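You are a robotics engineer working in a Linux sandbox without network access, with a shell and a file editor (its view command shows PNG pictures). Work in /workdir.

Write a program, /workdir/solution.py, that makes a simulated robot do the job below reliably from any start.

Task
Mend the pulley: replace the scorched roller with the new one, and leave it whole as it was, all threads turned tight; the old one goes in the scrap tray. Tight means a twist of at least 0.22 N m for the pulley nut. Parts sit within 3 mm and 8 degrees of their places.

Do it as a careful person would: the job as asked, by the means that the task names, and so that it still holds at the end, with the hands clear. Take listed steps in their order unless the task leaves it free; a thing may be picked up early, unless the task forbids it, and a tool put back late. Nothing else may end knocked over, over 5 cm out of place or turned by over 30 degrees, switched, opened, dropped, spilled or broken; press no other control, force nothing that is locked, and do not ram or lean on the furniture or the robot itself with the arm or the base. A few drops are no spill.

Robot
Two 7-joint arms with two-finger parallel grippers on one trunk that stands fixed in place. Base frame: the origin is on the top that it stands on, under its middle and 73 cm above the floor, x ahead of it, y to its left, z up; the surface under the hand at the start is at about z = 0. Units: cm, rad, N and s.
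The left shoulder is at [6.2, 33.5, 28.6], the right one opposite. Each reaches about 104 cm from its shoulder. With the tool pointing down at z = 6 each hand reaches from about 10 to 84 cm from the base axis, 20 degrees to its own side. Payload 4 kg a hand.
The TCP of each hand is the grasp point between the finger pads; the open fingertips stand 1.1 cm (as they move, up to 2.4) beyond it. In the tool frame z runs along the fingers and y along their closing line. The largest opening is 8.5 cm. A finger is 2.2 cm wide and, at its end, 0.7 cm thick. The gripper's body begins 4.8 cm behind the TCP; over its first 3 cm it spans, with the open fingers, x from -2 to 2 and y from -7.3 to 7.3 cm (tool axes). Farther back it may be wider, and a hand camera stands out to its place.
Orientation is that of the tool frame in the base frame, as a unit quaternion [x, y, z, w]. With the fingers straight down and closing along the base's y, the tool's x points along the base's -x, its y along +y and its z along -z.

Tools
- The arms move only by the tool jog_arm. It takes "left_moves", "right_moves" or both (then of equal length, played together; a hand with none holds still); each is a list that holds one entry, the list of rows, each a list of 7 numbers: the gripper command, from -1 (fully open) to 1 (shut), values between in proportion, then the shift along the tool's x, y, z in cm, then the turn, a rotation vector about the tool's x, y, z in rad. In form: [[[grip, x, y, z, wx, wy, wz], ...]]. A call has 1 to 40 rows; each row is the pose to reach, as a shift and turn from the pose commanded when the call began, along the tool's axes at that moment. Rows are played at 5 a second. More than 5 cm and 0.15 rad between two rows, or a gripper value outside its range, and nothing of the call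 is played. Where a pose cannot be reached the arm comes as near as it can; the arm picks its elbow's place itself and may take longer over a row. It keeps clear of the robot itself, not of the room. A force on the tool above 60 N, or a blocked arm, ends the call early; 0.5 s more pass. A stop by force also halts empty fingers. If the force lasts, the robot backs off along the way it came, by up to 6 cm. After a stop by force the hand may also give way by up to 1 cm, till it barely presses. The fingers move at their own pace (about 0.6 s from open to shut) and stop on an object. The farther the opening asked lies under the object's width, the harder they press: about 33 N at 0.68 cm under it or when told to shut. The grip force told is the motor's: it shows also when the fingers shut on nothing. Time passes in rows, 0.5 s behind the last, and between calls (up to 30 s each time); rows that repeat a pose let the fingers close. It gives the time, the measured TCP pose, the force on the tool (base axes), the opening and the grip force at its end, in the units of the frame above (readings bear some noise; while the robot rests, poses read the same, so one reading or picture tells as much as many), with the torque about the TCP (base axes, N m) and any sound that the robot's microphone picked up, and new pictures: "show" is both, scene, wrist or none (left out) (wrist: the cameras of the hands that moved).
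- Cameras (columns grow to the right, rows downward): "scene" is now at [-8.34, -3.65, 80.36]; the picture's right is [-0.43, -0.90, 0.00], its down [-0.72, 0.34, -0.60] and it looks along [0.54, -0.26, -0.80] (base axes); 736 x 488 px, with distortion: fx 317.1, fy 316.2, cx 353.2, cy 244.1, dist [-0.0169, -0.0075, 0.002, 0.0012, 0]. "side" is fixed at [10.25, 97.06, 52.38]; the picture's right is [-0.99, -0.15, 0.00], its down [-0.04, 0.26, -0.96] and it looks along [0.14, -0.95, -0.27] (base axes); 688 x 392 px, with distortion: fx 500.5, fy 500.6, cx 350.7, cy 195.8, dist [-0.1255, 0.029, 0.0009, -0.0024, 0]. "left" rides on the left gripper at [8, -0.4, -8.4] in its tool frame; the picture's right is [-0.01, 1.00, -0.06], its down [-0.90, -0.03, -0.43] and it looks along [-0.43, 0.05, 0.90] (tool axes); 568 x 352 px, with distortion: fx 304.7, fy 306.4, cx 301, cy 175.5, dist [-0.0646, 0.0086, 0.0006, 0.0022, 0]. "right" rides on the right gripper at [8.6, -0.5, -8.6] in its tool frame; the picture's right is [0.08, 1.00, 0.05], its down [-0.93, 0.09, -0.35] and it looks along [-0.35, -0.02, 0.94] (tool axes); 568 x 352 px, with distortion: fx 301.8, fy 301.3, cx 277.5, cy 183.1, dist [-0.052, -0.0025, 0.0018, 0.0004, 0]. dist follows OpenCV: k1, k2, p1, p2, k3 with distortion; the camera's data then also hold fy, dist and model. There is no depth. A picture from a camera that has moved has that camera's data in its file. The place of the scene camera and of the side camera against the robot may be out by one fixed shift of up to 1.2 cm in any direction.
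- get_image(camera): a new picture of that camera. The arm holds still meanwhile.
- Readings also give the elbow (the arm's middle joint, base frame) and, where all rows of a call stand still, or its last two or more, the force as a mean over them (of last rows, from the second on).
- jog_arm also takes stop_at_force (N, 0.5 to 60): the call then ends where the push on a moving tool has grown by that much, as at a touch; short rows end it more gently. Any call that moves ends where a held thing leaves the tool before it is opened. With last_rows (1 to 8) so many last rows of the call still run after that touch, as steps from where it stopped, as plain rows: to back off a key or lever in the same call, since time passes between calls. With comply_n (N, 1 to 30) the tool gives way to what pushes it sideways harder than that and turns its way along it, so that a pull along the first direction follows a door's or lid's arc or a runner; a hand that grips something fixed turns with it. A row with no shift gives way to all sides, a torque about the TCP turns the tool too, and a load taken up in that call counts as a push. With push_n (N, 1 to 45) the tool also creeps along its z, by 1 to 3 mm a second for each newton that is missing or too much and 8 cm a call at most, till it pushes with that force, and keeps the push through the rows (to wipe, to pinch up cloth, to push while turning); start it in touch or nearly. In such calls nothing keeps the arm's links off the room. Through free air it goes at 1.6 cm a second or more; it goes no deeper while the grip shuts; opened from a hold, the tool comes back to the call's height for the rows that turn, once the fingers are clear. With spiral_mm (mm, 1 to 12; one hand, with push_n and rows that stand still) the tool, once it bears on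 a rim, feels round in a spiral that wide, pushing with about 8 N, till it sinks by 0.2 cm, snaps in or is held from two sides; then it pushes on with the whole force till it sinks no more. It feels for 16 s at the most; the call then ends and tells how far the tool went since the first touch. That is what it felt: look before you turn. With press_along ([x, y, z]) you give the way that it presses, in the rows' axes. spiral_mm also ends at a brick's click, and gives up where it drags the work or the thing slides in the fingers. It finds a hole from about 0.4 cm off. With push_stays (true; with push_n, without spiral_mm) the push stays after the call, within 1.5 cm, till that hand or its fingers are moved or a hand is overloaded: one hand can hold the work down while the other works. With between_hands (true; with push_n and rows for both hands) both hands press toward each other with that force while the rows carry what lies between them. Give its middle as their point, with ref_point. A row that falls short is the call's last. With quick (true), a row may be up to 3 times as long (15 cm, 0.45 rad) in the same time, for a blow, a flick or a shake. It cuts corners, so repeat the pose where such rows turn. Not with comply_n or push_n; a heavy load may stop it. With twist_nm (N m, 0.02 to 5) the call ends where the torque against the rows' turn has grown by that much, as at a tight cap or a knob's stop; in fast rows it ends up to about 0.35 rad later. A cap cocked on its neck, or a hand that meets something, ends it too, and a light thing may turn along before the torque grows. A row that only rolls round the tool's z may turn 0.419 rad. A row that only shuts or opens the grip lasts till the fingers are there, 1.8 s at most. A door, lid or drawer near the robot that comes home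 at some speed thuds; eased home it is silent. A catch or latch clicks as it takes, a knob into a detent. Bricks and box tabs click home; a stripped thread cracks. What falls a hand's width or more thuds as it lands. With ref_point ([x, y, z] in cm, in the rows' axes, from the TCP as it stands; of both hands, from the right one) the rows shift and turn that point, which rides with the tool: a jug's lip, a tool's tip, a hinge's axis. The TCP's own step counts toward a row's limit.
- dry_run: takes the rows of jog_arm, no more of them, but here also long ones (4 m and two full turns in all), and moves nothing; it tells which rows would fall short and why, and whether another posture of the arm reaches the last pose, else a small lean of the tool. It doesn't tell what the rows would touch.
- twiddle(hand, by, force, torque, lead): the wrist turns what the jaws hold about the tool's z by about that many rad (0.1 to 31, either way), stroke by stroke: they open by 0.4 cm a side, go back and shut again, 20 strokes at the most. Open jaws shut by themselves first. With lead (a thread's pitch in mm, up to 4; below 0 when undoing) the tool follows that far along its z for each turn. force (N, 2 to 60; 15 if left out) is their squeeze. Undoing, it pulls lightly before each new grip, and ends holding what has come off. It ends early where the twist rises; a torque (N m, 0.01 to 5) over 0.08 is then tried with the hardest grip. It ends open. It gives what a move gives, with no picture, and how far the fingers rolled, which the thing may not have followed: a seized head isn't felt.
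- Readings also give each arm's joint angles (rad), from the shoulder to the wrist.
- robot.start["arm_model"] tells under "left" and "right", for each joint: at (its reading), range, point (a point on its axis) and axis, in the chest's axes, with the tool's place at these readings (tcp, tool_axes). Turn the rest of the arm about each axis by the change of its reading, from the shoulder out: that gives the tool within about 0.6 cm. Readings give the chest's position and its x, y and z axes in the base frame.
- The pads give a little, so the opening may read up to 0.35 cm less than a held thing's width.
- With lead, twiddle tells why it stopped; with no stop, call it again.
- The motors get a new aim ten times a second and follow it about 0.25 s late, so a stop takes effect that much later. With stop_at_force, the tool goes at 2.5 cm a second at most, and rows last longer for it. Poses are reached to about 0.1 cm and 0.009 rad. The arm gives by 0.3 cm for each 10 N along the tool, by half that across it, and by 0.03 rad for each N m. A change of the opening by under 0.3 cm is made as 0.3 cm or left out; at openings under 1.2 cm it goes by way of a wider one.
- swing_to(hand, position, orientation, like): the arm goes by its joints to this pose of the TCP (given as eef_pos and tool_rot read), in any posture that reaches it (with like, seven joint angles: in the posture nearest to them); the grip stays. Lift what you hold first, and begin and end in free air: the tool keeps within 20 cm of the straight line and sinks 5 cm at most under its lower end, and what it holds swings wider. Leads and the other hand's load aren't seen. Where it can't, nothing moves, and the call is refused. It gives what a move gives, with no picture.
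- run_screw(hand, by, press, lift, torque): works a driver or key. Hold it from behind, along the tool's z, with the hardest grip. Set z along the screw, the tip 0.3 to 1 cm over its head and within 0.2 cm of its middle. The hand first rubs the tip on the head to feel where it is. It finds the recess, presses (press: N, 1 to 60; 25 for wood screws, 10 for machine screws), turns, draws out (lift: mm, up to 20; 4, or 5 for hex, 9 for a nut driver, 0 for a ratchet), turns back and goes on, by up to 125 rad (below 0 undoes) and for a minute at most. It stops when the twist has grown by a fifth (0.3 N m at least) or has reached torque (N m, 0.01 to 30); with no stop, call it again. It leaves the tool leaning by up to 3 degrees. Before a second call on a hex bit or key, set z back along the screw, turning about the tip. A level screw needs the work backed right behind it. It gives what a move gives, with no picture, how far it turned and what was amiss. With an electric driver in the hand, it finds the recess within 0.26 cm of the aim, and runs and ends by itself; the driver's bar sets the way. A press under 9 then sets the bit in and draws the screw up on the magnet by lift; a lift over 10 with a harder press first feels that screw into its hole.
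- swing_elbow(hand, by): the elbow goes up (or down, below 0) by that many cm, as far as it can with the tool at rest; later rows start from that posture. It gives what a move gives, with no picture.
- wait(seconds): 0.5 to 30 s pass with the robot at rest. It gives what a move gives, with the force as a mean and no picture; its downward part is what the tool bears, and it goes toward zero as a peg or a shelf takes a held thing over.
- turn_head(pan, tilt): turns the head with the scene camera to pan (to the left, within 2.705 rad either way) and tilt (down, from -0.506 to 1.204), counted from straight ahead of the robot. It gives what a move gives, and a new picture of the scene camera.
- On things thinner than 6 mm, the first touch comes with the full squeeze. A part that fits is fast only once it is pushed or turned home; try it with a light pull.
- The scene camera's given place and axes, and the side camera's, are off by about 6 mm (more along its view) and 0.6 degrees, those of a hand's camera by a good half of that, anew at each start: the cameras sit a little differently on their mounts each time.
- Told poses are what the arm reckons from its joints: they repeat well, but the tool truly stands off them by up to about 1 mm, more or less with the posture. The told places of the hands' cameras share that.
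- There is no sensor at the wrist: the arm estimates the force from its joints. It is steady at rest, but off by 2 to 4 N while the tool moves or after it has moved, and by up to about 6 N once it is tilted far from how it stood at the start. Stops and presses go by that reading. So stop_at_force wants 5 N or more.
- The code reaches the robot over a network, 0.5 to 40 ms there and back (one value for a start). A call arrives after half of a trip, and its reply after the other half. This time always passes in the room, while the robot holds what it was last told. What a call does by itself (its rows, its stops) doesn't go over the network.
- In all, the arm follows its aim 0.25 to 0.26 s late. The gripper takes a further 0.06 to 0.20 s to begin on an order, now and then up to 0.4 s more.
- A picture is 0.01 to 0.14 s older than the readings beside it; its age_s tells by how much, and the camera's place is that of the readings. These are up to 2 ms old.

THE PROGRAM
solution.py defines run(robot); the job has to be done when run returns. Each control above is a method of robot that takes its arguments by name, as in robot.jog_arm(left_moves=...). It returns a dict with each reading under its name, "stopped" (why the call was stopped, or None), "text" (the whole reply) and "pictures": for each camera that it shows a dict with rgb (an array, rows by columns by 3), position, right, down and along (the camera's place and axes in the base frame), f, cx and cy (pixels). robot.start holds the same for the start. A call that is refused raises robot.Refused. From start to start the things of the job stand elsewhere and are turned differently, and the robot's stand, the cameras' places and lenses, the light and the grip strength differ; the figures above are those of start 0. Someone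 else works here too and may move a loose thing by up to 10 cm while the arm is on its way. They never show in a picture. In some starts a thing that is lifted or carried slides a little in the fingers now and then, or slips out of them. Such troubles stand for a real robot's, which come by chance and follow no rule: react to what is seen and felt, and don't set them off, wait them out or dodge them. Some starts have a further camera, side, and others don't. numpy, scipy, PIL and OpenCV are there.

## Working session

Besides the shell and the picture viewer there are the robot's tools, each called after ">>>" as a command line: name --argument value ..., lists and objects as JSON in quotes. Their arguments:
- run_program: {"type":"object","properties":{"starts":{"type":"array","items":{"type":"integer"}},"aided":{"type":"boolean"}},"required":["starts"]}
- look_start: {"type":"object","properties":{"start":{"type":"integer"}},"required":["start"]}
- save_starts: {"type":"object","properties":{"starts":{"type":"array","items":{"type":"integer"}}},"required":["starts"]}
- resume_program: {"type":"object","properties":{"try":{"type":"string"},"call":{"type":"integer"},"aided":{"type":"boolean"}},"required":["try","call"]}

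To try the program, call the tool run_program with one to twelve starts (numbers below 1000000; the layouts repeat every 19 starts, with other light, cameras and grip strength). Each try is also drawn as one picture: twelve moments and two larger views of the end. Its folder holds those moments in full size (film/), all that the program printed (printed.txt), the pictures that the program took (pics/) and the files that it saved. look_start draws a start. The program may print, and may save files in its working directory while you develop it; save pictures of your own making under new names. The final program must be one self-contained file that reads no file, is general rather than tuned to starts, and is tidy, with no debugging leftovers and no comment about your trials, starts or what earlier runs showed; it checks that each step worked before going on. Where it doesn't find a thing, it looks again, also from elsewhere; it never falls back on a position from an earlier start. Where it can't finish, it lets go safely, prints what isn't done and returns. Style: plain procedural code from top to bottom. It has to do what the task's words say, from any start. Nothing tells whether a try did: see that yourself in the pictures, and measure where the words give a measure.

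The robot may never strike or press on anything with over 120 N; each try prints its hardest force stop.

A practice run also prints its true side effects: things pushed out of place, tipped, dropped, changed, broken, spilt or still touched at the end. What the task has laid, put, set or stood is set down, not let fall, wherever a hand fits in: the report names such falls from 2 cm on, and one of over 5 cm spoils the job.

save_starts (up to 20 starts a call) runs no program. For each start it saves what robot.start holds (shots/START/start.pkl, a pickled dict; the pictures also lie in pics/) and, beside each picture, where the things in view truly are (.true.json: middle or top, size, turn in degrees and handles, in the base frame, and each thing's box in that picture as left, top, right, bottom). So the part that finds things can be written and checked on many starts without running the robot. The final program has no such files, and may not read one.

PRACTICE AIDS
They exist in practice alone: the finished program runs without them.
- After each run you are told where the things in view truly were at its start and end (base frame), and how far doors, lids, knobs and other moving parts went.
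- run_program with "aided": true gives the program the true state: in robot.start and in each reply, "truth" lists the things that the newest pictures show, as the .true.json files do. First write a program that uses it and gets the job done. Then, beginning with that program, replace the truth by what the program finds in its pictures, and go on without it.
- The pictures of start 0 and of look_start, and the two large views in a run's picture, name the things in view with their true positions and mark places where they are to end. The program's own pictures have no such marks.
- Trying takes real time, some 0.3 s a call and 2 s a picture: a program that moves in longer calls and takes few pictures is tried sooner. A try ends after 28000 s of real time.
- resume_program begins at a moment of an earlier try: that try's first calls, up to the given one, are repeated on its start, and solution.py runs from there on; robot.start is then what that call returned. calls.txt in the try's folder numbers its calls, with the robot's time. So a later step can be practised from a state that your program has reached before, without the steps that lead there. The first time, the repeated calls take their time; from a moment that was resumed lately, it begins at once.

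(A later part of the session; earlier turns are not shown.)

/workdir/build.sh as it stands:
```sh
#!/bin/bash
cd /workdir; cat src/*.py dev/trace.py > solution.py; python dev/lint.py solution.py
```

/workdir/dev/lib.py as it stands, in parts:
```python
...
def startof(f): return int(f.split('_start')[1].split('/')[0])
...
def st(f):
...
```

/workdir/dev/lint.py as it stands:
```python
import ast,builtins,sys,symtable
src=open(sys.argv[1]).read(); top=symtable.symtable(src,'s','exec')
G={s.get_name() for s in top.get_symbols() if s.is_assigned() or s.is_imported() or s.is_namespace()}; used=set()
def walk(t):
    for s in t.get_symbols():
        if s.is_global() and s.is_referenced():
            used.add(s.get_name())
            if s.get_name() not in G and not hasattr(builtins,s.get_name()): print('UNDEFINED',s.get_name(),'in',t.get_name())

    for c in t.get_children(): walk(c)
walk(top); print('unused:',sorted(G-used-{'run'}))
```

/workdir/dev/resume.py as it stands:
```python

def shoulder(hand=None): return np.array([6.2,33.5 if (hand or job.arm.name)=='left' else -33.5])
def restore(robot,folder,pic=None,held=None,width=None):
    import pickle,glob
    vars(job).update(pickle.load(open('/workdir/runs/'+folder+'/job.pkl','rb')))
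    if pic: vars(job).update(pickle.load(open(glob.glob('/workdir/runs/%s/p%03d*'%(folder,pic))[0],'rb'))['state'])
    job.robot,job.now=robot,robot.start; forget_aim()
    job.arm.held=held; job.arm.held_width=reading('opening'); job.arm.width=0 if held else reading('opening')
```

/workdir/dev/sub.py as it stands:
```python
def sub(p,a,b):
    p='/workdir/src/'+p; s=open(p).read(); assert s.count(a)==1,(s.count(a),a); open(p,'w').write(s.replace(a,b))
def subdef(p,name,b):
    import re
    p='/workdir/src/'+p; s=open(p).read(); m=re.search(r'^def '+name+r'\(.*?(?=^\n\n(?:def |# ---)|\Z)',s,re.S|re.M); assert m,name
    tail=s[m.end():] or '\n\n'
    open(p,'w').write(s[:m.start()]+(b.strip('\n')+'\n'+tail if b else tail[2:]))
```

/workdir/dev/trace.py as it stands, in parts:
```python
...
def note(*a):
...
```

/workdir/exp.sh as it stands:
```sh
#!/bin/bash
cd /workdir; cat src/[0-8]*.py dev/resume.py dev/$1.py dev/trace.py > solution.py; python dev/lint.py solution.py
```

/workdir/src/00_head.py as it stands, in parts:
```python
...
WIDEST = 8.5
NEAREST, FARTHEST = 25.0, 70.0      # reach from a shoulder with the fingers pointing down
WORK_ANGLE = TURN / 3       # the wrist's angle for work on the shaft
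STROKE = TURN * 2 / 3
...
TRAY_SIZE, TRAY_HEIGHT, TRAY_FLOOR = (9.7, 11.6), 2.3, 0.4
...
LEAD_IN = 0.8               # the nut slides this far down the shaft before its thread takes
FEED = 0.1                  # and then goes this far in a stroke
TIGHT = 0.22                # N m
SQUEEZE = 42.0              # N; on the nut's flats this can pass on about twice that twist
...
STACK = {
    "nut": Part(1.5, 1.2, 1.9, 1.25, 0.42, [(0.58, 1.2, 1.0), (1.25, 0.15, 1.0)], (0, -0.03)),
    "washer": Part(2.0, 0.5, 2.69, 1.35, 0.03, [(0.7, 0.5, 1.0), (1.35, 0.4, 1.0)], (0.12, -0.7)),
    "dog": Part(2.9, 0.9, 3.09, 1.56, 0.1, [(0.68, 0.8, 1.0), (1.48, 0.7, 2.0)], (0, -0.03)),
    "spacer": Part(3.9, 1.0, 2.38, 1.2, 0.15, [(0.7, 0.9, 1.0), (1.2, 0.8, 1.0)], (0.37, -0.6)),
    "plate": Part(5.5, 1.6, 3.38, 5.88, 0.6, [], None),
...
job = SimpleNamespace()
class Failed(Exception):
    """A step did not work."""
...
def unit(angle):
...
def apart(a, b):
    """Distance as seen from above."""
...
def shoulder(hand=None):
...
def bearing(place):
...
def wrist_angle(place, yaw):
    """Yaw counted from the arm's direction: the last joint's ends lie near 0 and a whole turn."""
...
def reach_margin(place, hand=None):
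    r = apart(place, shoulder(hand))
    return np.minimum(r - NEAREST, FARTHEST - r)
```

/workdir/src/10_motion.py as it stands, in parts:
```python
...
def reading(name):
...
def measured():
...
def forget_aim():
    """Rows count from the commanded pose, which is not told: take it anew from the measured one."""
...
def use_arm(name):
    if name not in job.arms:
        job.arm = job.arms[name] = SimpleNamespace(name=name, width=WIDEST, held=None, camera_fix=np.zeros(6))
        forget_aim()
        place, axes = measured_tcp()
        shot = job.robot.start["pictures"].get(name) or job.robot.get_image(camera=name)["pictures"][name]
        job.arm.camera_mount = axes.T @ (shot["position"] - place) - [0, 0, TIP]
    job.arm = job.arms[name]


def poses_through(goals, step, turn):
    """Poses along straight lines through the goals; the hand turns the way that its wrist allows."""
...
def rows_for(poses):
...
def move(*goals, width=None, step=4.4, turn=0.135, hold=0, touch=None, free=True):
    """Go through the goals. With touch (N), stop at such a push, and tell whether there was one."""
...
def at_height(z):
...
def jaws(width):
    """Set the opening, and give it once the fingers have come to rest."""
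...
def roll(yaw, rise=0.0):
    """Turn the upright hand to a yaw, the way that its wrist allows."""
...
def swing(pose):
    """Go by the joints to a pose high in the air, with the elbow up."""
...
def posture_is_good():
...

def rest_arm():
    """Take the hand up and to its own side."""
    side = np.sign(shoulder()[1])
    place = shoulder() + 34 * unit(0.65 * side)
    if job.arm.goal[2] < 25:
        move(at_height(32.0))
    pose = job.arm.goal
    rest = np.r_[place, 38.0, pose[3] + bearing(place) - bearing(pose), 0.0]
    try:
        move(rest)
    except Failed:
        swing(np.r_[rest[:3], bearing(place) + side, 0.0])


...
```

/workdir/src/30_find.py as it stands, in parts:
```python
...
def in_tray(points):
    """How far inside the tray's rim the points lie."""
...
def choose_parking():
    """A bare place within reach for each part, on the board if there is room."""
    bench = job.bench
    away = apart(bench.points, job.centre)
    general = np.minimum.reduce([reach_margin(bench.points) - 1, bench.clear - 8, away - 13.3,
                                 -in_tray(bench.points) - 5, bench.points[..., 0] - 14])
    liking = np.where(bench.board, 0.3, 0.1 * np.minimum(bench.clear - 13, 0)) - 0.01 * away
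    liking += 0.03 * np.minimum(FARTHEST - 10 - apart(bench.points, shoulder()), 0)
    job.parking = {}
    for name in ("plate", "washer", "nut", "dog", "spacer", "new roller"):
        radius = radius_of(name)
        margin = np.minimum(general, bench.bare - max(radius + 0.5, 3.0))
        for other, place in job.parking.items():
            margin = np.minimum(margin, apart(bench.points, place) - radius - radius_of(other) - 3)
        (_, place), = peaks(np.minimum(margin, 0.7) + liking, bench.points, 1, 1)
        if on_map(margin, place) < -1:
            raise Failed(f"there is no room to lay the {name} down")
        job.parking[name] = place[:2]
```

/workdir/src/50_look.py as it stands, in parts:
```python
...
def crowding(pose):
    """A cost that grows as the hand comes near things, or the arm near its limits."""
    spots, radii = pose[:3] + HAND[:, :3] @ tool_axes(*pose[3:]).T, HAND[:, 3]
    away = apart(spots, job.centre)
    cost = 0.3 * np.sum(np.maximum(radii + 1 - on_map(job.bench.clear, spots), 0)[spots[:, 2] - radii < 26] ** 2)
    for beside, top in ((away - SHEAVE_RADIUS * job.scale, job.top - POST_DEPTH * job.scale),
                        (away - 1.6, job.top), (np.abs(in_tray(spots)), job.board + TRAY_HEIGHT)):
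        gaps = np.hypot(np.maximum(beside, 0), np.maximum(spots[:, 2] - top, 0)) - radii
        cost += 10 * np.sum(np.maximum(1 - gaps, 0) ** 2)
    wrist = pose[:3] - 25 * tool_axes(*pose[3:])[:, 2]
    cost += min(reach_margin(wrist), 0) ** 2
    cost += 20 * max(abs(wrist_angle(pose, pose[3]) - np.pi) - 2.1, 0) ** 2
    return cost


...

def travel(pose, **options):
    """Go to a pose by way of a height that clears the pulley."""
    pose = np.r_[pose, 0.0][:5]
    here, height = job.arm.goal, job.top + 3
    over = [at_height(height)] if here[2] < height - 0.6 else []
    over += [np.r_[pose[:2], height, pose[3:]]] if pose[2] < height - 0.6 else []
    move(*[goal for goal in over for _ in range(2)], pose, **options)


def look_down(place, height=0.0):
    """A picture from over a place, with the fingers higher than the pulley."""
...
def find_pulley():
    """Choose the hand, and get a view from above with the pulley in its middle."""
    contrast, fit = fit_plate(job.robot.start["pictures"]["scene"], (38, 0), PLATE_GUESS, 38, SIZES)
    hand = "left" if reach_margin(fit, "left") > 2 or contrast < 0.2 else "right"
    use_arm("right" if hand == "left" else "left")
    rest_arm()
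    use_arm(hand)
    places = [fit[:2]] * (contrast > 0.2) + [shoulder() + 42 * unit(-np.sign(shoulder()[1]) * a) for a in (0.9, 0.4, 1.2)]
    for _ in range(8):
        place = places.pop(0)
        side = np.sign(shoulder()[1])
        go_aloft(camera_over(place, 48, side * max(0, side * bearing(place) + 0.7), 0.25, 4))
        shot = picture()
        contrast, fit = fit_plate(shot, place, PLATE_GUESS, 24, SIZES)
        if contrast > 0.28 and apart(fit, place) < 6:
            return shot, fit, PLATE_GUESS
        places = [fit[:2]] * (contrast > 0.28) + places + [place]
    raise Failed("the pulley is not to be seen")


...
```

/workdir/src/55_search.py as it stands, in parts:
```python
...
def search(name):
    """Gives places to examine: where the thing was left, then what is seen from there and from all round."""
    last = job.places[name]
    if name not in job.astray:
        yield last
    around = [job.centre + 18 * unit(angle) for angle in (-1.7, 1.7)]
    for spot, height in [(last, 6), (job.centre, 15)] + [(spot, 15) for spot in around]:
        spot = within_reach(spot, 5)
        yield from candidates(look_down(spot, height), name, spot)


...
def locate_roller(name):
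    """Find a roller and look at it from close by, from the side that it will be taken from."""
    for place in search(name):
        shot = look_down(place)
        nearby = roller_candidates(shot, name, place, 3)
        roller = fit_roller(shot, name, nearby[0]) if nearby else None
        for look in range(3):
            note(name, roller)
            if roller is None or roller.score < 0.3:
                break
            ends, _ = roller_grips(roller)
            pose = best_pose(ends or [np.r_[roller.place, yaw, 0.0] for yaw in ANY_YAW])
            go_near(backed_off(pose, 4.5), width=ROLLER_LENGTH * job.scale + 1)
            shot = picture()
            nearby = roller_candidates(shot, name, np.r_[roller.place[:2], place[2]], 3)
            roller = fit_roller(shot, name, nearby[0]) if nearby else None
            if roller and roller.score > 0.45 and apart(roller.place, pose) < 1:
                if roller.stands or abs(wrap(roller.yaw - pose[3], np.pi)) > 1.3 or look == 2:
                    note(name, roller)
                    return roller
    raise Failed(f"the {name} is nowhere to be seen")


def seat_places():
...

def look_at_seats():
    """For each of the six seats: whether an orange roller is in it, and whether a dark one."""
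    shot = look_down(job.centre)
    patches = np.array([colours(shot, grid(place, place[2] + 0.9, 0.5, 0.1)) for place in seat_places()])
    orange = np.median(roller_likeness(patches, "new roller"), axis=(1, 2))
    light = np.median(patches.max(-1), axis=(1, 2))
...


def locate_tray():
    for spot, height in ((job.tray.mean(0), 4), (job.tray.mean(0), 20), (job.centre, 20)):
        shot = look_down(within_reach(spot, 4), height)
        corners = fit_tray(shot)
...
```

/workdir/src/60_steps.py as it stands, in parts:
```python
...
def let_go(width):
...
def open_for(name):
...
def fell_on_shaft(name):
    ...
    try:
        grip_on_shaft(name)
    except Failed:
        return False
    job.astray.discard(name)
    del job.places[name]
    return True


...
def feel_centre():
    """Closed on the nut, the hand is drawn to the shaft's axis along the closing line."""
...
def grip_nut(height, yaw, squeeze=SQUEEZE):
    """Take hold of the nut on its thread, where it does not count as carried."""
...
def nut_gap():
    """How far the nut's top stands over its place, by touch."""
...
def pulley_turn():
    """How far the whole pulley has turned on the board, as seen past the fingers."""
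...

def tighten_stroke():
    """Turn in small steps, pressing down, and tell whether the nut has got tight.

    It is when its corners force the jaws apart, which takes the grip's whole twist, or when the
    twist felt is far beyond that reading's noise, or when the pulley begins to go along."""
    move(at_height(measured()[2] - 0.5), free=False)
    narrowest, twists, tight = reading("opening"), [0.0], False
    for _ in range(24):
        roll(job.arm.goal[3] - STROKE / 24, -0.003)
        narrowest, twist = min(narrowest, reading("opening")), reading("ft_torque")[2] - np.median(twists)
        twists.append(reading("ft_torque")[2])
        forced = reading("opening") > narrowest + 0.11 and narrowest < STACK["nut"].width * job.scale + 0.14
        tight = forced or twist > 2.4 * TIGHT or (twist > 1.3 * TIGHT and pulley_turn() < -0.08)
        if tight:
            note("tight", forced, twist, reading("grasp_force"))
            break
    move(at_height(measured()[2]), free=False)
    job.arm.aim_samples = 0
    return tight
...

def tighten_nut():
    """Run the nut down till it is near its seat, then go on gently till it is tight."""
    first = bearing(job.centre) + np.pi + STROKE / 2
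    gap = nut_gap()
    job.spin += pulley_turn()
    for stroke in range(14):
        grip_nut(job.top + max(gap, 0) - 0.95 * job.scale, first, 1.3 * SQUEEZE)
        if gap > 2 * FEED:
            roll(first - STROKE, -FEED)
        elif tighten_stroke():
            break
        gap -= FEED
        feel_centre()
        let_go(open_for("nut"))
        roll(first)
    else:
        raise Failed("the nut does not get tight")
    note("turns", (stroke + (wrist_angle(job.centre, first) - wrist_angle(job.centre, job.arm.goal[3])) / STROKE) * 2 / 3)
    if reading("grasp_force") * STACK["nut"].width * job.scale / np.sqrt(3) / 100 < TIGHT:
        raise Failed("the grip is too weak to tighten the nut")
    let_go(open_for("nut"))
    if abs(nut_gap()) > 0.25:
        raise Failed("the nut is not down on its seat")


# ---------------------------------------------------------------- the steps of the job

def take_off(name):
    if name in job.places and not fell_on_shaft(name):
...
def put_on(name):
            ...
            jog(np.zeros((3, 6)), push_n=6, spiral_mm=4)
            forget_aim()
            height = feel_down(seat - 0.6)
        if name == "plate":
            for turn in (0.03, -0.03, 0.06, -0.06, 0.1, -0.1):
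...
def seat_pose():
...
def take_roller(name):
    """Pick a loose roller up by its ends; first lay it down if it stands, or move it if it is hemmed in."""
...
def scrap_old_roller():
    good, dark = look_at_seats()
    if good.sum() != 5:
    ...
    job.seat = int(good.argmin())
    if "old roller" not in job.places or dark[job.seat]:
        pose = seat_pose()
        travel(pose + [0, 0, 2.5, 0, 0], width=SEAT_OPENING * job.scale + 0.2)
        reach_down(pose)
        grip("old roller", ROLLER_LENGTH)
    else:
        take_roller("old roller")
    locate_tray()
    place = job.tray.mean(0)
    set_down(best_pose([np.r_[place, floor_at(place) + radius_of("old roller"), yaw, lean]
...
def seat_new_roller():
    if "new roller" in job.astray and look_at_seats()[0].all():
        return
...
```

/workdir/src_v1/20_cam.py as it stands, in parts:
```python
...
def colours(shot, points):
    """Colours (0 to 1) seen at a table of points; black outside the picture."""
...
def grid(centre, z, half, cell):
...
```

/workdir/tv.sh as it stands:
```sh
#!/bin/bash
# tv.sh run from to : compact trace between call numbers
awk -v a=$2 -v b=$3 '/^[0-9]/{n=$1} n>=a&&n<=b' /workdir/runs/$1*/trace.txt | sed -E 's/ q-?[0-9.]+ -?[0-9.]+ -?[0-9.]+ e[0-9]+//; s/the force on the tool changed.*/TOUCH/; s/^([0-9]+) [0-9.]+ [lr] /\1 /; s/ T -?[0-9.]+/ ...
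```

```bash
cd /workdir && cat > /tmp/e.py <<'E'
exec(open('dev/sub.py').read())
subdef('10_motion.py','go_aloft','''
def falls_short(goals):
    rows = [np.r_[0, row].tolist() for row in rows_for(poses_through(goals, 8, 0.3))]
    return "would fall short" in job.robot.dry_run(**{f"{job.arm.name}_moves": [rows]})["text"]


def go_aloft(pose):
    """Reach a pose above everything on the bench, setting the arm's posture right if need be."""
    if job.arm.goal[2] < ALOFT:
        move(at_height(max(job.arm.goal[2], 20)), np.r_[within_reach(job.arm.goal, 0, 18), ALOFT, job.arm.goal[3]])
    if posture_is_good() and not falls_short([pose]):
        move(pose)
    else:
        swing(pose)
''')
subdef('10_motion.py','rest_arm','''
def rest_arm():
    """Take the hand up and to its own side."""
    pose, way = job.arm.goal, 0.9 * np.sign(shoulder()[1])
    go_aloft(np.r_[shoulder() + 36 * unit(way), ALOFT + 8, way + np.clip(wrist_angle(pose, pose[3]), 0.5, 5.8), 0.0])
''')
sub('00_head.py','WORK_ANGLE =','ALOFT = 33.0                # fingertips at this height clear what stands on the bench\nWORK_ANGLE =')
subdef('55_search.py','within_reach','')
sub('00_head.py','''    return np.minimum(r - NEAREST, FARTHEST - r)
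''','''    return np.minimum(r - NEAREST, FARTHEST - r)


def within_reach(place, inner, outer):
    """The nearest place that keeps these margins to the limits of reach."""
    return shoulder() + np.clip(apart(place, shoulder()), NEAREST + inner, FARTHEST - outer) * unit(bearing(place))


def off_robot(place):
    """The distance to the trunk or to the idle arm's shoulder, whichever is less."""
    return np.minimum(apart(place, (0, 0)) - 4, apart(place, shoulder() * [1, -1]) - 9)
''')
sub('55_search.py','within_reach(spot, 5)','within_reach(spot, 5, 5 + height / 2)')
sub('55_search.py','within_reach(spot, 4)','within_reach(spot, 5, 5 + height / 2)')
sub('50_look.py','''(np.abs(in_tray(spots)), job.board + TRAY_HEIGHT)):''','''(np.abs(in_tray(spots)), job.board + TRAY_HEIGHT),
                        (off_robot(spots), np.inf)):''')
sub('30_find.py','bench.points[..., 0] - 14])','bench.points[..., 0] - 12, off_robot(bench.points) - 13])')
sub('30_find.py','''    liking += 0.03 * np.minimum(FARTHEST - 10 - apart(bench.points, shoulder()), 0)
''','''    liking += 0.03 * np.minimum(reach_margin(bench.points), 10)
''')
subdef('50_look.py','best_pose','''
def way_to(pose):
    """Goals that lead to a pose by way of a height that clears the pulley, with a halt at the corners."""
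    height = job.top + 3
    over = [at_height(height)] if job.arm.goal[2] < height - 0.6 else []
    over += [np.r_[pose[:2], height, pose[3:]]] if pose[2] < height - 0.6 else []
    return [goal for goal in over for _ in range(2)] + [pose]


def best_pose(poses):
    """The least crowded pose, or one nearly as good if the arm cannot get to that."""
    now = wrist_angle(job.arm.goal, job.arm.goal[3])
    costs = np.array([crowding(pose) + 0.3 * abs(wrist_angle(pose, pose[3]) - now) + abs(pose[4]) for pose in poses])
    good = [poses[index] for index in costs.argsort()[:12] if costs[index] < costs.min() + 4]
    return next((pose for pose in good if not falls_short(way_to(pose))), good[0])
''')
subdef('50_look.py','travel','''
def travel(pose, **options):
    if job.arm.stuck or falls_short(way_to(pose)):
        job.arm.stuck = False
        go_aloft(np.r_[within_reach(job.arm.goal, 10, 18), ALOFT + 3, job.arm.goal[3], 0.0])
        if falls_short(way_to(pose)):
            raise Failed("a pose is out of reach")
    move(*way_to(pose), **options)
''')
sub('10_motion.py','''        job.arm = job.arms[name] = SimpleNamespace(name=name, width=WIDEST, held=None, camera_fix=np.zeros(6))
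''','''        job.arm = SimpleNamespace(name=name, width=WIDEST, held=None, stuck=False, camera_fix=np.zeros(6))
        job.arms[name] = job.arm
''')
sub('10_motion.py','''        forget_aim()
        raise Failed(why or "a pose is out of reach")''','''        forget_aim()
        arm.stuck = True
        raise Failed(why or "a pose is out of reach")''')
subdef('55_search.py','look_at_seats','''
def good_rollers():
    """For each of the six seats, whether an orange roller is seen in it."""
    shot = look_down(job.centre)
    patches = np.array([colours(shot, grid(place, place[2] + 0.9, 0.5, 0.1)) for place in seat_places()])
    orange = np.median(patches[..., 0] - patches[..., 2], axis=(1, 2))
    note("seats", orange)
    return orange > max(0.17, 0.45 * np.median(orange))
''')
s=open('src/60_steps.py').read().replace('look_at_seats()[0].all()','good_rollers().all()'); open('src/60_steps.py','w').write(s)
sub('60_steps.py','good, dark = look_at_seats()','good = good_rollers()')
sub('60_steps.py','''    if "old roller" not in job.places or dark[job.seat]:
        pose = seat_pose()
''','''    try:
        pose = seat_pose()
''')
sub('60_steps.py','''    else:
        take_roller("old roller")
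''','''    except Failed:
        if "old roller" not in job.places:
            raise
        take_roller("old roller")
''')
E
python /tmp/e.py; ./build.sh; cat > /tmp/v.py <<'E'
exec(open('dev/lib.py').read())
for f in sorted(glob.glob('runs/02[2-4]_start*/p*look_at_seats.pkl')):
    shot=st(f)
    patches = np.array([colours(shot, grid(place, place[2] + 0.9, 0.5, 0.1)) for place in seat_places()])
    o=np.sort(np.median(patches[..., 0] - patches[..., 2], axis=(1, 2)))
    print(startof(f),o[[0,1,3]].round(2),end='; ')
E
python /tmp/v.py; cat > dev/sum.sh <<'E'
#!/bin/bash
# compact per-run notes
for d in /workdir/runs/$1_start*; do echo -n "${d##*_start}: "; grep "#" $d/trace.txt | grep -E "strokes|seated|caught|gap|tight|turns|TROUBLE" | sed -E 's/ *# ([0-9]*) TROUBLE.*/!\1/; s/ *# [0-9]* //; s/seated (.)[a-z]* /\1/; s/roller seated /r/; s/nut gap/g/' | tr '\n' ' '; echo "swings $(grep -c ' swing' $d/trace.txt)"; done
E
chmod +x dev/sum.sh; echo; dev/sum.sh 024
```

```text
unused: ['_N']
23 [0.05 0.6  0.61]; 23 [0.58 0.6  0.64]; 31 [0.05 0.64 0.65]; 31 [0.64 0.64 0.69]; 1 [0.05 0.56 0.61]; 1 [0.55 0.55 0.61]; 2 [0.07 0.65 0.7 ]; 2 [0.64 0.65 0.69]; 3 [0.08 0.62 0.66]; 3 [0.63 0.64 0.67]; 5 [0.09 0.67 0.7 ]; 5 [0.61 0.63 0.67]; 10 [0.1  0.85 0.89]; 10 [0.8  0.84 0.87]; 11 [0.07 0.64 0.7 ]; 11 [0.71 0.74 0.77]; 13 [0.05 0.62 0.67]; 13 [0.57 0.59 0.6 ]; 14 [0.05 0.7  0.75]; 14 [0.73 0.78 0.81]; 6 [0.05 0.52 0.56]; 6 [0.54 0.55 0.59]; 7 [0.03 0.51 0.58]; 7 [0.55 0.56 0.6 ]; 9 [0.04 0.51 0.63]; 9 [0.43 0.5  0.55]; 9 [0.46 0.53 0.58]; 9 [0.49 0.55 0.58]; 
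10: strokes 7 r-0.01 p-0.11 !177 s-0.08 d-0.12 w-0.00 n0.01 caught 1 g 0.76 tight True 0.67 54.60 turns 5.47 g 0.03 swings 0
11: strokes 11 r-0.14 p-0.07 s-0.07 d0.14 w-0.04 n0.20 caught 1 g 0.90 tight True 0.24 36.80 turns 6.75 g 0.04 swings 0
13: strokes 8 r-0.14 p-0.11 s0.04 d-0.09 w-0.05 n0.10 caught 1 g 0.83 tight False 0.53 35.00 turns 6.42 g 0.01 swings 1
14: strokes 9 r-0.10 !170 p-0.04 !205 !207 !209 !211 swings 1
6: strokes 9 r-0.03 p-0.10 s0.12 d-0.06 w-0.04 n0.04 caught 1 g 0.65 tight False 0.57 44.00 turns 5.19 g 0.03 swings 0
7: strokes 10 r-0.16 p-0.08 s-0.03 d-0.09 w-0.03 n0.12 caught 1 g 0.80 tight False 0.86 52.50 turns 6.39 g 0.04 swings 0
8: strokes 10 !125 !127 !129 !131 !133 !135 !137 !139 swings 0
9: strokes 8 r0.09 !155 !168 p-0.11 s-0.07 d-0.13 w-0.03 n-0.05 caught 1 g 0.68 tight True 0.41 26.50 turns 5.47 g 0.01 swings 0
```

```bash
cd /workdir && for r in 023_start1 023_start2 024_start11 024_start9 024_start10 024_start13; do echo == $r; grep -B9 "# .* tight " runs/$r/trace.txt | grep -v PIC | sed -E 's/ q-?[0-9.]+ -?[0-9.]+ -?[0-9.]+ e[0-9]+//; s/^([0-9]+) [0-9.]+ l [a-z_<]+ \[[^]]*\]/\1/' | cut -c1-90 | tail -8; done
```

```text
== 023_start1
      TRUE starter dog [33.0, 19.9, 9.1] -78.0 0
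      TRUE pulley nut [33.0, 19.9, 10.6] -52.0 0
   # 376 turn 0.00 0.41
377 -124.7 F -3.7 1.1 14.4 T 0.78 w 1.88 48  
      TRUE pulley nut [33.0, 19.9, 10.6] -56.0 0
   # 378 turn -0.01 0.44
379 -135.1 F -0.3 1.2 11.8 T 0.56 w 1.96 68  
   # 379 tight True 0.16 68.40
== 023_start2
381 -116.8 F -2.3 3.0 13.8 T -0.03 w 1.8 35  
382 -126.1 F -1.7 4.9 12.5 T 0.34 w 1.8 35  
      TRUE pulley nut [25.6, 3.0, 11.3] 116.0 0
   # 383 turn 0.00 0.60
384 -135.7 F -2.1 2.7 12.7 T 0.45 w 1.84 36  
385 -145.8 F -2.1 0.4 10.0 T 0.4 w 1.88 39  
386 -155.6 F -0.9 1.2 10.3 T 0.48 w 2.0 47  
   # 386 tight True 0.11 46.80
== 024_start11
380 -108.0 F -0.3 -0.7 1.6 T -0.01 w 1.96 37  
381 -108.0 F -2.0 0.7 12.5 T -0.27 w 1.96 37  
382 -116.8 F -3.4 0.8 12.5 T 0.35 w 1.96 37  
      TRUE pulley nut [34.4, 1.8, 12.4] 64.0 0
   # 383 turn 0.00 0.58
384 -126.4 F -2.2 1.7 13.2 T 0.45 w 2.0 37  
385 -136.4 F -2.6 1.1 12.3 T 0.59 w 2.09 37  
   # 385 tight True 0.24 36.80
== 024_start9
393 -134.2 F -1.4 1.2 8.5 T 0.45 w 1.83 23  
      TRUE pulley nut [35.4, 4.0, 12.0] 166.0 0
   # 394 turn 0.01 0.86
395 -143.9 F -1.4 0.1 9.0 T 0.4 w 1.89 23  
      TRUE pulley nut [35.4, 4.0, 12.0] 158.0 0
   # 396 turn 0.01 0.53
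397 -154.0 F -1.5 0.8 9.8 T 0.46 w 2.01 26  
   # 397 tight True 0.41 26.50
== 024_start10
376 -144.3 F -3.1 -1.1 11.2 T 0.38 w 2.09 42  
      TRUE pulley nut [28.9, 0.4, 12.9] 157.0 0
   # 377 turn 0.00 0.51
378 -154.1 F -4.1 1.6 11.1 T 0.56 w 2.13 52  
      TRUE pulley nut [28.9, 0.4, 12.9] 149.0 0
   # 379 turn 0.00 0.60
380 -163.3 F -2.1 -1.0 9.1 T 0.81 w 2.17 55  
   # 380 tight True 0.67 54.60
== 024_start13
367 134.9 F -4.8 1.1 14.9 T 0.17 w 1.94 35  
368 125.2 F -4.5 0.6 15.5 T 0.49 w 1.94 34  
      TRUE ramp plate [34.3, 13.1, 8.4] -79.0 0
      TRUE starter dog [34.4, 13.1, 10.7] -80.0 0
      TRUE pulley nut [34.3, 13.1, 12.3] -115.0 0
   # 369 turn 0.00 0.76
370 115.5 F -2.5 -0.2 12.0 T 0.56 w 1.94 35  
   # 370 tight False 0.53 35.00
```

```bash
cd /workdir && cat > /tmp/e.py <<'E'
exec(open('dev/sub.py').read())
sub('00_head.py','FEED = 0.1  ','FEED = 0.085')
sub('60_steps.py','if gap > 2 * FEED:','if gap > 3 * FEED:')
E
python /tmp/e.py; ./tv.sh 024_start9 397 400; cat > dev/x2.py <<'E'
def run(robot):
    restore(robot,'024_start9',396); job.arm.stuck=False
    def ny(): return [t['yaw'] for t in robot.get_image(camera='left')['truth'] if t['name']=='pulley nut']
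    y=ny()[0]; print('nut',y)
    yaw=job.arm.goal[3]+np.radians(14)
    roll(yaw); print('free',robot.wait(seconds=1)['left_ft_torque'])
    jaws(0.8)
    for i in range(14):
        print(round(np.degrees(measured()[3]),1),robot.wait(seconds=0.6)['left_ft_torque'][2],reading('opening'),ny(),end=' | ')
        roll(job.arm.goal[3]+0.045)
E
./exp.sh x2 >/dev/null
```

```text
397 roll<tighten_stroke [35.39 3.98 11.82] -154.0 F -1.5 0.8 9.8 w 2.01 26  
   # 397 tight True 0.41 26.50
398 tighten_stroke<tighten_nut [35.39 3.98 11.82] -154.3 F -0.6 0.4 3.1 w 2.01 27  
   # 398 turns 5.47
399 jaws<let_go [35.39 3.96 11.82] -154.8 F -0.8 1.0 2.8 w 3.27 0  
400 nut_gap<tighten_nut [35.37 3.96 14.06] -154.8 F -0.7 -0.5 -1.0 w 3.27 0  
```

>>> resume_program --try "runs/024_start9" --call 399 --aided true

```text
start 9: the program ran to its end; ended at 585 s after 46 calls; force stops 0; side effects: va nut is still touched; va nut was turned back after it was tightened; picture: runs/026_start9/film.png
truly, at the start (base frame, cm): roller middle [30.8, -9.0, 2.1], turned -32.0 degrees; roller middle [36.2, 7.4, 6.3], turned 76.0 degrees; roller middle [32.8, 6.5, 6.3], turned 136.0 degrees; ramp plate middle [35.3, 4.1, 8.3], turned -104.0 degrees; starter dog middle [35.3, 4.1, 10.5], turned -104.0 degrees; bronze spacer middle [35.3, 4.1, 9.5], turned -104.0 degrees; thrust washer middle [35.3, 4.1, 11.2], turned -104.0 degrees; pulley nut middle [35.3, 4.1, 12.1], turned -136.0 degrees; scrap tray top [38.9, -15.0, 1.5], turned 67.0 degrees; scrap tray middle [38.9, -15.0, 2.2], turned 67.0 degrees; sliding sheave middle [35.3, 4.1, 7.0], turned -104.0 degrees; pulley leaflet middle [60.0, -3.5, 12.3], turned -98.0 degrees; degreaser spray middle [30.5, -40.0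, 13.4], turned 13.0 degrees; pulley board middle [34.7, 2.5, 0.6], turned -100.0 degrees; yellow t-shirt middle [44.7, 50.0, 3.4], its own corners (two of the hem, then the upper outer ends) [[36.9, 51.9, 0.1], [44.7, 52.3, 0.0], [44.6, 40.0, 0.0], [40.1, 58.3, 0.2]], the middle of its top edge [52.8, 43.2, 0.1], 17% lying open
truly, at the end (base frame, cm): roller middle [37.9, 1.5, 6.3], turned -44.0 degrees; roller middle [36.2, 7.3, 6.3], turned 76.0 degrees; roller middle [32.9, 6.4, 6.3], turned 136.0 degrees; ramp plate middle [35.4, 4.0, 8.3], turned -104.0 degrees; starter dog middle [35.4, 4.0, 10.5], turned -102.0 degrees; bronze spacer middle [35.4, 4.0, 9.5], turned -103.0 degrees; thrust washer middle [35.4, 4.0, 11.1], turned -100.0 degrees; pulley nut middle [35.4, 4.0, 12.0], turned -166.0 degrees; scorched roller middle [38.9, -15.1, 2.4], turned -90.0 degrees; scrap tray top [38.9, -15.0, 1.5], turned 67.0 degrees; sliding sheave middle [35.4, 4.0, 7.0], turned -104.0 degrees; pulley board middle [34.7, 2.5, 0.6], turned -100.0 degrees; scrap tray middle [38.9, -15.0, 2.2], turned 67.0 degrees; pulley leaflet middle [60.0, -3.5, 12.3], turned -98.0 degrees; degreaser spray middle [30.5, -40.0, 13.4], turned 13.0 degrees
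nut 155.0
free [-0.01, -0.01, 0.09]
-140.8 -0.1 1.92 [155.0] | -138.7 -0.04 1.92 [157.0] | -136.1 -0.06 1.92 [160.0] | -133.3 -0.05 1.92 [163.0] | -131.0 0.21 1.92 [166.0] | -127.9 -0.05 1.92 [169.0] | -125.6 -0.16 1.92 [171.0] | -123.0 0.02 1.89 [174.0] | -120.4 -0.13 1.89 [177.0] | -117.6 -0.01 1.89 [-180.0] | -114.9 0.01 1.89 [-177.0] | -112.3 0.02 1.89 [-174.0] | -109.8 0.01 1.89 [-172.0] | -107.2 -0.02 1.89 [-169.0] | real 87 s, cpu 1
```

```bash
cd /workdir && printf 'def run(robot):\n    robot.wait(seconds=0.5)\n' > solution.py
```

```text
(no output)
```

>>> resume_program --try "runs/024_start9" --call 31 --aided true

```text
start 9: the program ran to its end; ended at 46 s after 1 calls; force stops 0; side effects: the hand isn't clear of va nut; va nut was turned back after it was tightened; picture: runs/027_start9/film.png
truly, at the start (base frame, cm): roller middle [30.8, -9.0, 2.1], turned -32.0 degrees; roller middle [36.2, 7.4, 6.3], turned 76.0 degrees; roller middle [32.8, 6.5, 6.3], turned 136.0 degrees; ramp plate middle [35.3, 4.1, 8.3], turned -104.0 degrees; starter dog middle [35.3, 4.1, 10.5], turned -104.0 degrees; bronze spacer middle [35.3, 4.1, 9.5], turned -104.0 degrees; thrust washer middle [35.3, 4.1, 11.2], turned -104.0 degrees; pulley nut middle [35.3, 4.1, 12.1], turned -136.0 degrees; scrap tray top [38.9, -15.0, 1.5], turned 67.0 degrees; scrap tray middle [38.9, -15.0, 2.2], turned 67.0 degrees; sliding sheave middle [35.3, 4.1, 7.0], turned -104.0 degrees; pulley leaflet middle [60.0, -3.5, 12.3], turned -98.0 degrees; degreaser spray middle [30.5, -40.0, 13.4], turned 13.0 degrees; pulley board middle [34.7, 2.5, 0.6], turned -100.0 degrees; yellow t-shirt middle [44.7, 50.0, 3.4], its own corners (two of the hem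, then the upper outer ends) [[36.9, 51.9, 0.1], [44.7, 52.3, 0.0], [44.6, 40.0, 0.0], [40.1, 58.3, 0.2]], the middle of its top edge [52.8, 43.2, 0.1], 17% lying open
truly, at the end (base frame, cm): roller middle [30.7, -9.0, 2.1], turned -32.0 degrees; roller middle [36.1, 7.4, 6.3], turned 76.0 degrees; roller middle [32.8, 6.4, 6.3], turned 136.0 degrees; ramp plate middle [35.3, 4.1, 8.3], turned -104.0 degrees; starter dog middle [35.3, 4.1, 10.5], turned -104.0 degrees; bronze spacer middle [35.3, 4.1, 9.5], turned -104.0 degrees; thrust washer middle [35.3, 4.1, 11.2], turned -104.0 degrees; pulley nut middle [35.3, 4.1, 12.2], turned 104.0 degrees; scrap tray top [38.9, -15.0, 1.5], turned 67.0 degrees; sliding sheave middle [35.3, 4.1, 7.0], turned -104.0 degrees; pulley board middle [34.7, 2.5, 0.6], turned -100.0 degrees; scrap tray middle [38.9, -15.0, 2.2], turned 67.0 degrees; pulley leaflet middle [60.0, -3.5, 12.3], turned -98.0 degrees; degreaser spray middle [30.5, -40.0, 13.4], turned 13.0 degrees
```

```bash
cd /workdir && ./tv.sh 024_start14 13 18; cat > dev/x2.py <<'E'
def run(robot):
    restore(robot,'024_start14',19); job.arm.stuck=False; job.arm.width=0.8
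    def ny(): return [t['yaw'] for t in robot.get_image(camera='left')['truth'] if t['name']=='pulley nut'][0]
    def P(): print('%.1f %.2f %.2f %d'%(np.degrees(measured()[3]),robot.wait(seconds=0.6)['left_ft_torque'][2],reading('opening'),ny()),end=' | ')
    for d,n in((0.025,12),(-0.05,14),(0.04,14)):
        for i in range(n): P(); roll(job.arm.goal[3]+d)
        print()
E
./exp.sh x2 >/dev/null
```

```text
13 travel<unscrew [37.62 11.56 14.09] 26.0 F 0.9 0.9 -0.2 w 3.29 0  
14 feel_down<unscrew [37.53 11.56 12.41] 26.0 F 0.8 0.9 0.5 w 3.29 0  
15 grip_nut<unscrew [37.55 11.57 12.45] 26.0 F 0.9 0.9 0.6 w 3.29 0  
16 jaws<grip [37.56 11.57 12.45] 26.0 F 0.6 1.1 0.6 w 1.97 30  
17 loosen<unscrew [37.56 11.57 12.45] 26.0 F -1.9 3.1 12.6 w 1.97 31  
18 roll<loosen [37.57 11.56 12.45] 42.8 F -2.8 2.5 12.8 w 1.97 30  
```

>>> resume_program --try "runs/024_start14" --call 17 --aided true

```text
start 14: the program ran to its end; ended at 112 s after 120 calls; force stops 0; side effects: va nut is still touched; va nut was turned back after it was tightened; picture: runs/028_start14/film.png
truly, at the start (base frame, cm): roller middle [37.5, 8.0, 6.5], turned -92.0 degrees; roller middle [28.8, -8.3, 2.0], turned -175.0 degrees; ramp plate middle [37.5, 11.5, 8.5], turned -92.0 degrees; starter dog middle [37.6, 11.5, 10.8], turned -92.0 degrees; bronze spacer middle [37.6, 11.5, 9.8], turned -92.0 degrees; thrust washer middle [37.6, 11.5, 11.5], turned -92.0 degrees; pulley nut middle [37.6, 11.5, 12.4], turned -92.0 degrees; scorched roller middle [34.4, 9.9, 6.5], turned -152.0 degrees; scrap tray top [42.5, -3.3, 1.4], turned 85.0 degrees; scrap tray middle [42.5, -3.3, 2.2], turned 85.0 degrees; fork oil bottle middle [41.1, -31.3, 10.7], turned -168.0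 degrees; sliding sheave middle [37.6, 11.5, 7.2], turned -92.0 degrees; pulley leaflet middle [62.5, 8.1, 12.7], turned -97.0 degrees; welding rod box middle [57.2, -25.2, 8.6], turned -136.0 degrees; pulley board middle [37.5, 13.1, 0.6], turned -95.0 degrees; yellow t-shirt middle [43.2, 61.3, 3.4], its own corners (two of the hem, then the upper outer ends) [[35.2, 62.5, 0.0], [42.9, 63.6, 0.0], [44.0, 51.3, -0.1], [37.8, 69.1, 0.1]], the middle of its top edge [51.9, 55.2, 0.0], 17% lying open
truly, at the end (base frame, cm): roller middle [37.6, 7.9, 6.5], turned -92.0 degrees; roller middle [28.8, -8.3, 2.0], turned -175.0 degrees; ramp plate middle [37.7, 11.5, 8.5], turned -92.0 degrees; starter dog middle [37.7, 11.5, 10.8], turned -92.0 degrees; bronze spacer middle [37.7, 11.5, 9.8], turned -92.0 degrees; thrust washer middle [37.7, 11.5, 11.5], turned -91.0 degrees; pulley nut middle [37.7, 11.5, 12.4], turned -85.0 degrees; scorched roller middle [34.5, 9.8, 6.5], turned -152.0 degrees; scrap tray top [42.5, -3.4, 1.4], turned 85.0 degrees; sliding sheave middle [37.7, 11.5, 7.2], turned -92.0 degrees; pulley board middle [37.5, 13.1, 0.6], turned -95.0 degrees; scrap tray middle [42.5, -3.4, 2.2], turned 85.0 degrees; pulley leaflet middle [62.5, 8.1, 12.7], turned -97.0 degrees; fork oil bottle middle [41.1, -31.3, 10.7], turned -168.0 degrees; welding rod box middle [57.2, -25.2, 8.6], turned -136.0 degrees
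26.0 -0.16 1.97 -92 | 26.7 -0.20 1.97 -92 | 28.1 -0.22 1.97 -90 | 29.8 -0.38 1.97 -89 | 30.9 -0.39 1.92 -88 | 32.8 -0.13 1.92 -86 | 34.6 -0.15 1.92 -84 | 35.6 -0.29 1.92 -83 | 37.1 -0.20 1.92 -82 | 38.6 -0.19 1.92 -80 | 40.0 -0.20 1.92 -79 | 41.5 -0.24 1.92 -78 | 
42.9 -0.16 1.92 -76 | 40.1 -0.06 1.92 -79 | 37.4 -0.21 1.92 -82 | 34.4 -0.10 1.92 -85 | 31.8 -0.22 1.92 -87 | 29.1 -0.11 1.92 -90 | 26.1 -0.16 1.92 -93 | 23.3 -0.15 1.92 -96 | 20.6 -0.03 1.92 -99 | 17.8 -0.12 1.92 -102 | 14.7 -0.18 1.92 -105 | 12.1 -0.04 1.92 -107 | 9.2 -0.02 1.92 -110 | 6.4 -0.04 1.92 -113 | 
3.7 0.09 1.92 -116 | 4.4 -0.32 1.92 -114 | 6.8 -0.27 1.92 -112 | 9.4 -0.26 1.92 -110 | 11.5 -0.39 1.92 -107 | 13.7 -0.28 1.92 -105 | 16.1 -0.19 1.92 -103 | 18.6 -0.19 1.92 -101 | 20.7 -0.17 1.92 -98 | 23.4 -0.22 1.92 -96 | 25.7 -0.28 1.92 -94 | 28.0 -0.24 1.92 -91 | 30.0 -0.14 1.92 -89 | 32.5 -0.21 1.92 -87 | 
real 190 s, cpu 1
```

```bash
cd /workdir && cat > /tmp/e.py <<'E'
exec(open('dev/sub.py').read())
subdef('60_steps.py','tighten_stroke','''
def tighten_stroke():
    """Turn in small steps; gives the twist at which the nut has stopped, or None.

    It has when its corners force the jaws apart, which takes the grip's whole twist, or when the
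    twist felt is far beyond that reading's noise, or when the pulley begins to go along."""
    flats = STACK["nut"].width * job.scale
    narrowest, twists = reading("opening"), [0.0] * 5
    for _ in range(24):
        roll(job.arm.goal[3] - STROKE / 24, -FEED / 24)
        twists.append(reading("ft_torque")[2])
        narrowest, twist = min(narrowest, reading("opening")), twists[-1] - np.median(twists)
        if reading("opening") > narrowest + 0.11 and narrowest < flats + 0.14:
            return max(twist, reading("grasp_force") * flats / np.sqrt(3) / 100)
        if twist > 2.4 * TIGHT or (twist > 1.3 * TIGHT and pulley_turn() < -0.08):
            return twist
    return None
''')
subdef('60_steps.py','tighten_nut','''
def tighten_nut():
    """Run the nut down till it is near its seat, then go on gently, pressing the pulley to the board."""
    first = bearing(job.centre) + np.pi + STROKE / 2
    gap, twist = nut_gap(), None
    job.spin += pulley_turn()
    for _ in range(16):
        grip_nut(job.top + max(gap, 0) - 0.95 * job.scale, first, 1.3 * SQUEEZE)
        if gap > 3 * FEED:
            roll(first - STROKE, -FEED)
        else:
            move(at_height(measured()[2] - 0.5), free=False)
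            twist = tighten_stroke()
            move(at_height(measured()[2]), free=False)
            job.arm.aim_samples = 0
        feel_centre()
        let_go(open_for("nut"))
        if twist is not None:
            break
        gap -= FEED
        roll(first)
    note("tight", twist, gap)
    if twist is None or twist < TIGHT:
        raise Failed("the nut does not get tight")
    if abs(nut_gap()) > 0.25:
        raise Failed("the nut is not down on its seat")
    print(f"The nut is tightened with about {twist:.2f} N m.")
''')
E
python /tmp/e.py; ./build.sh
```

```text
unused: ['_N']
```

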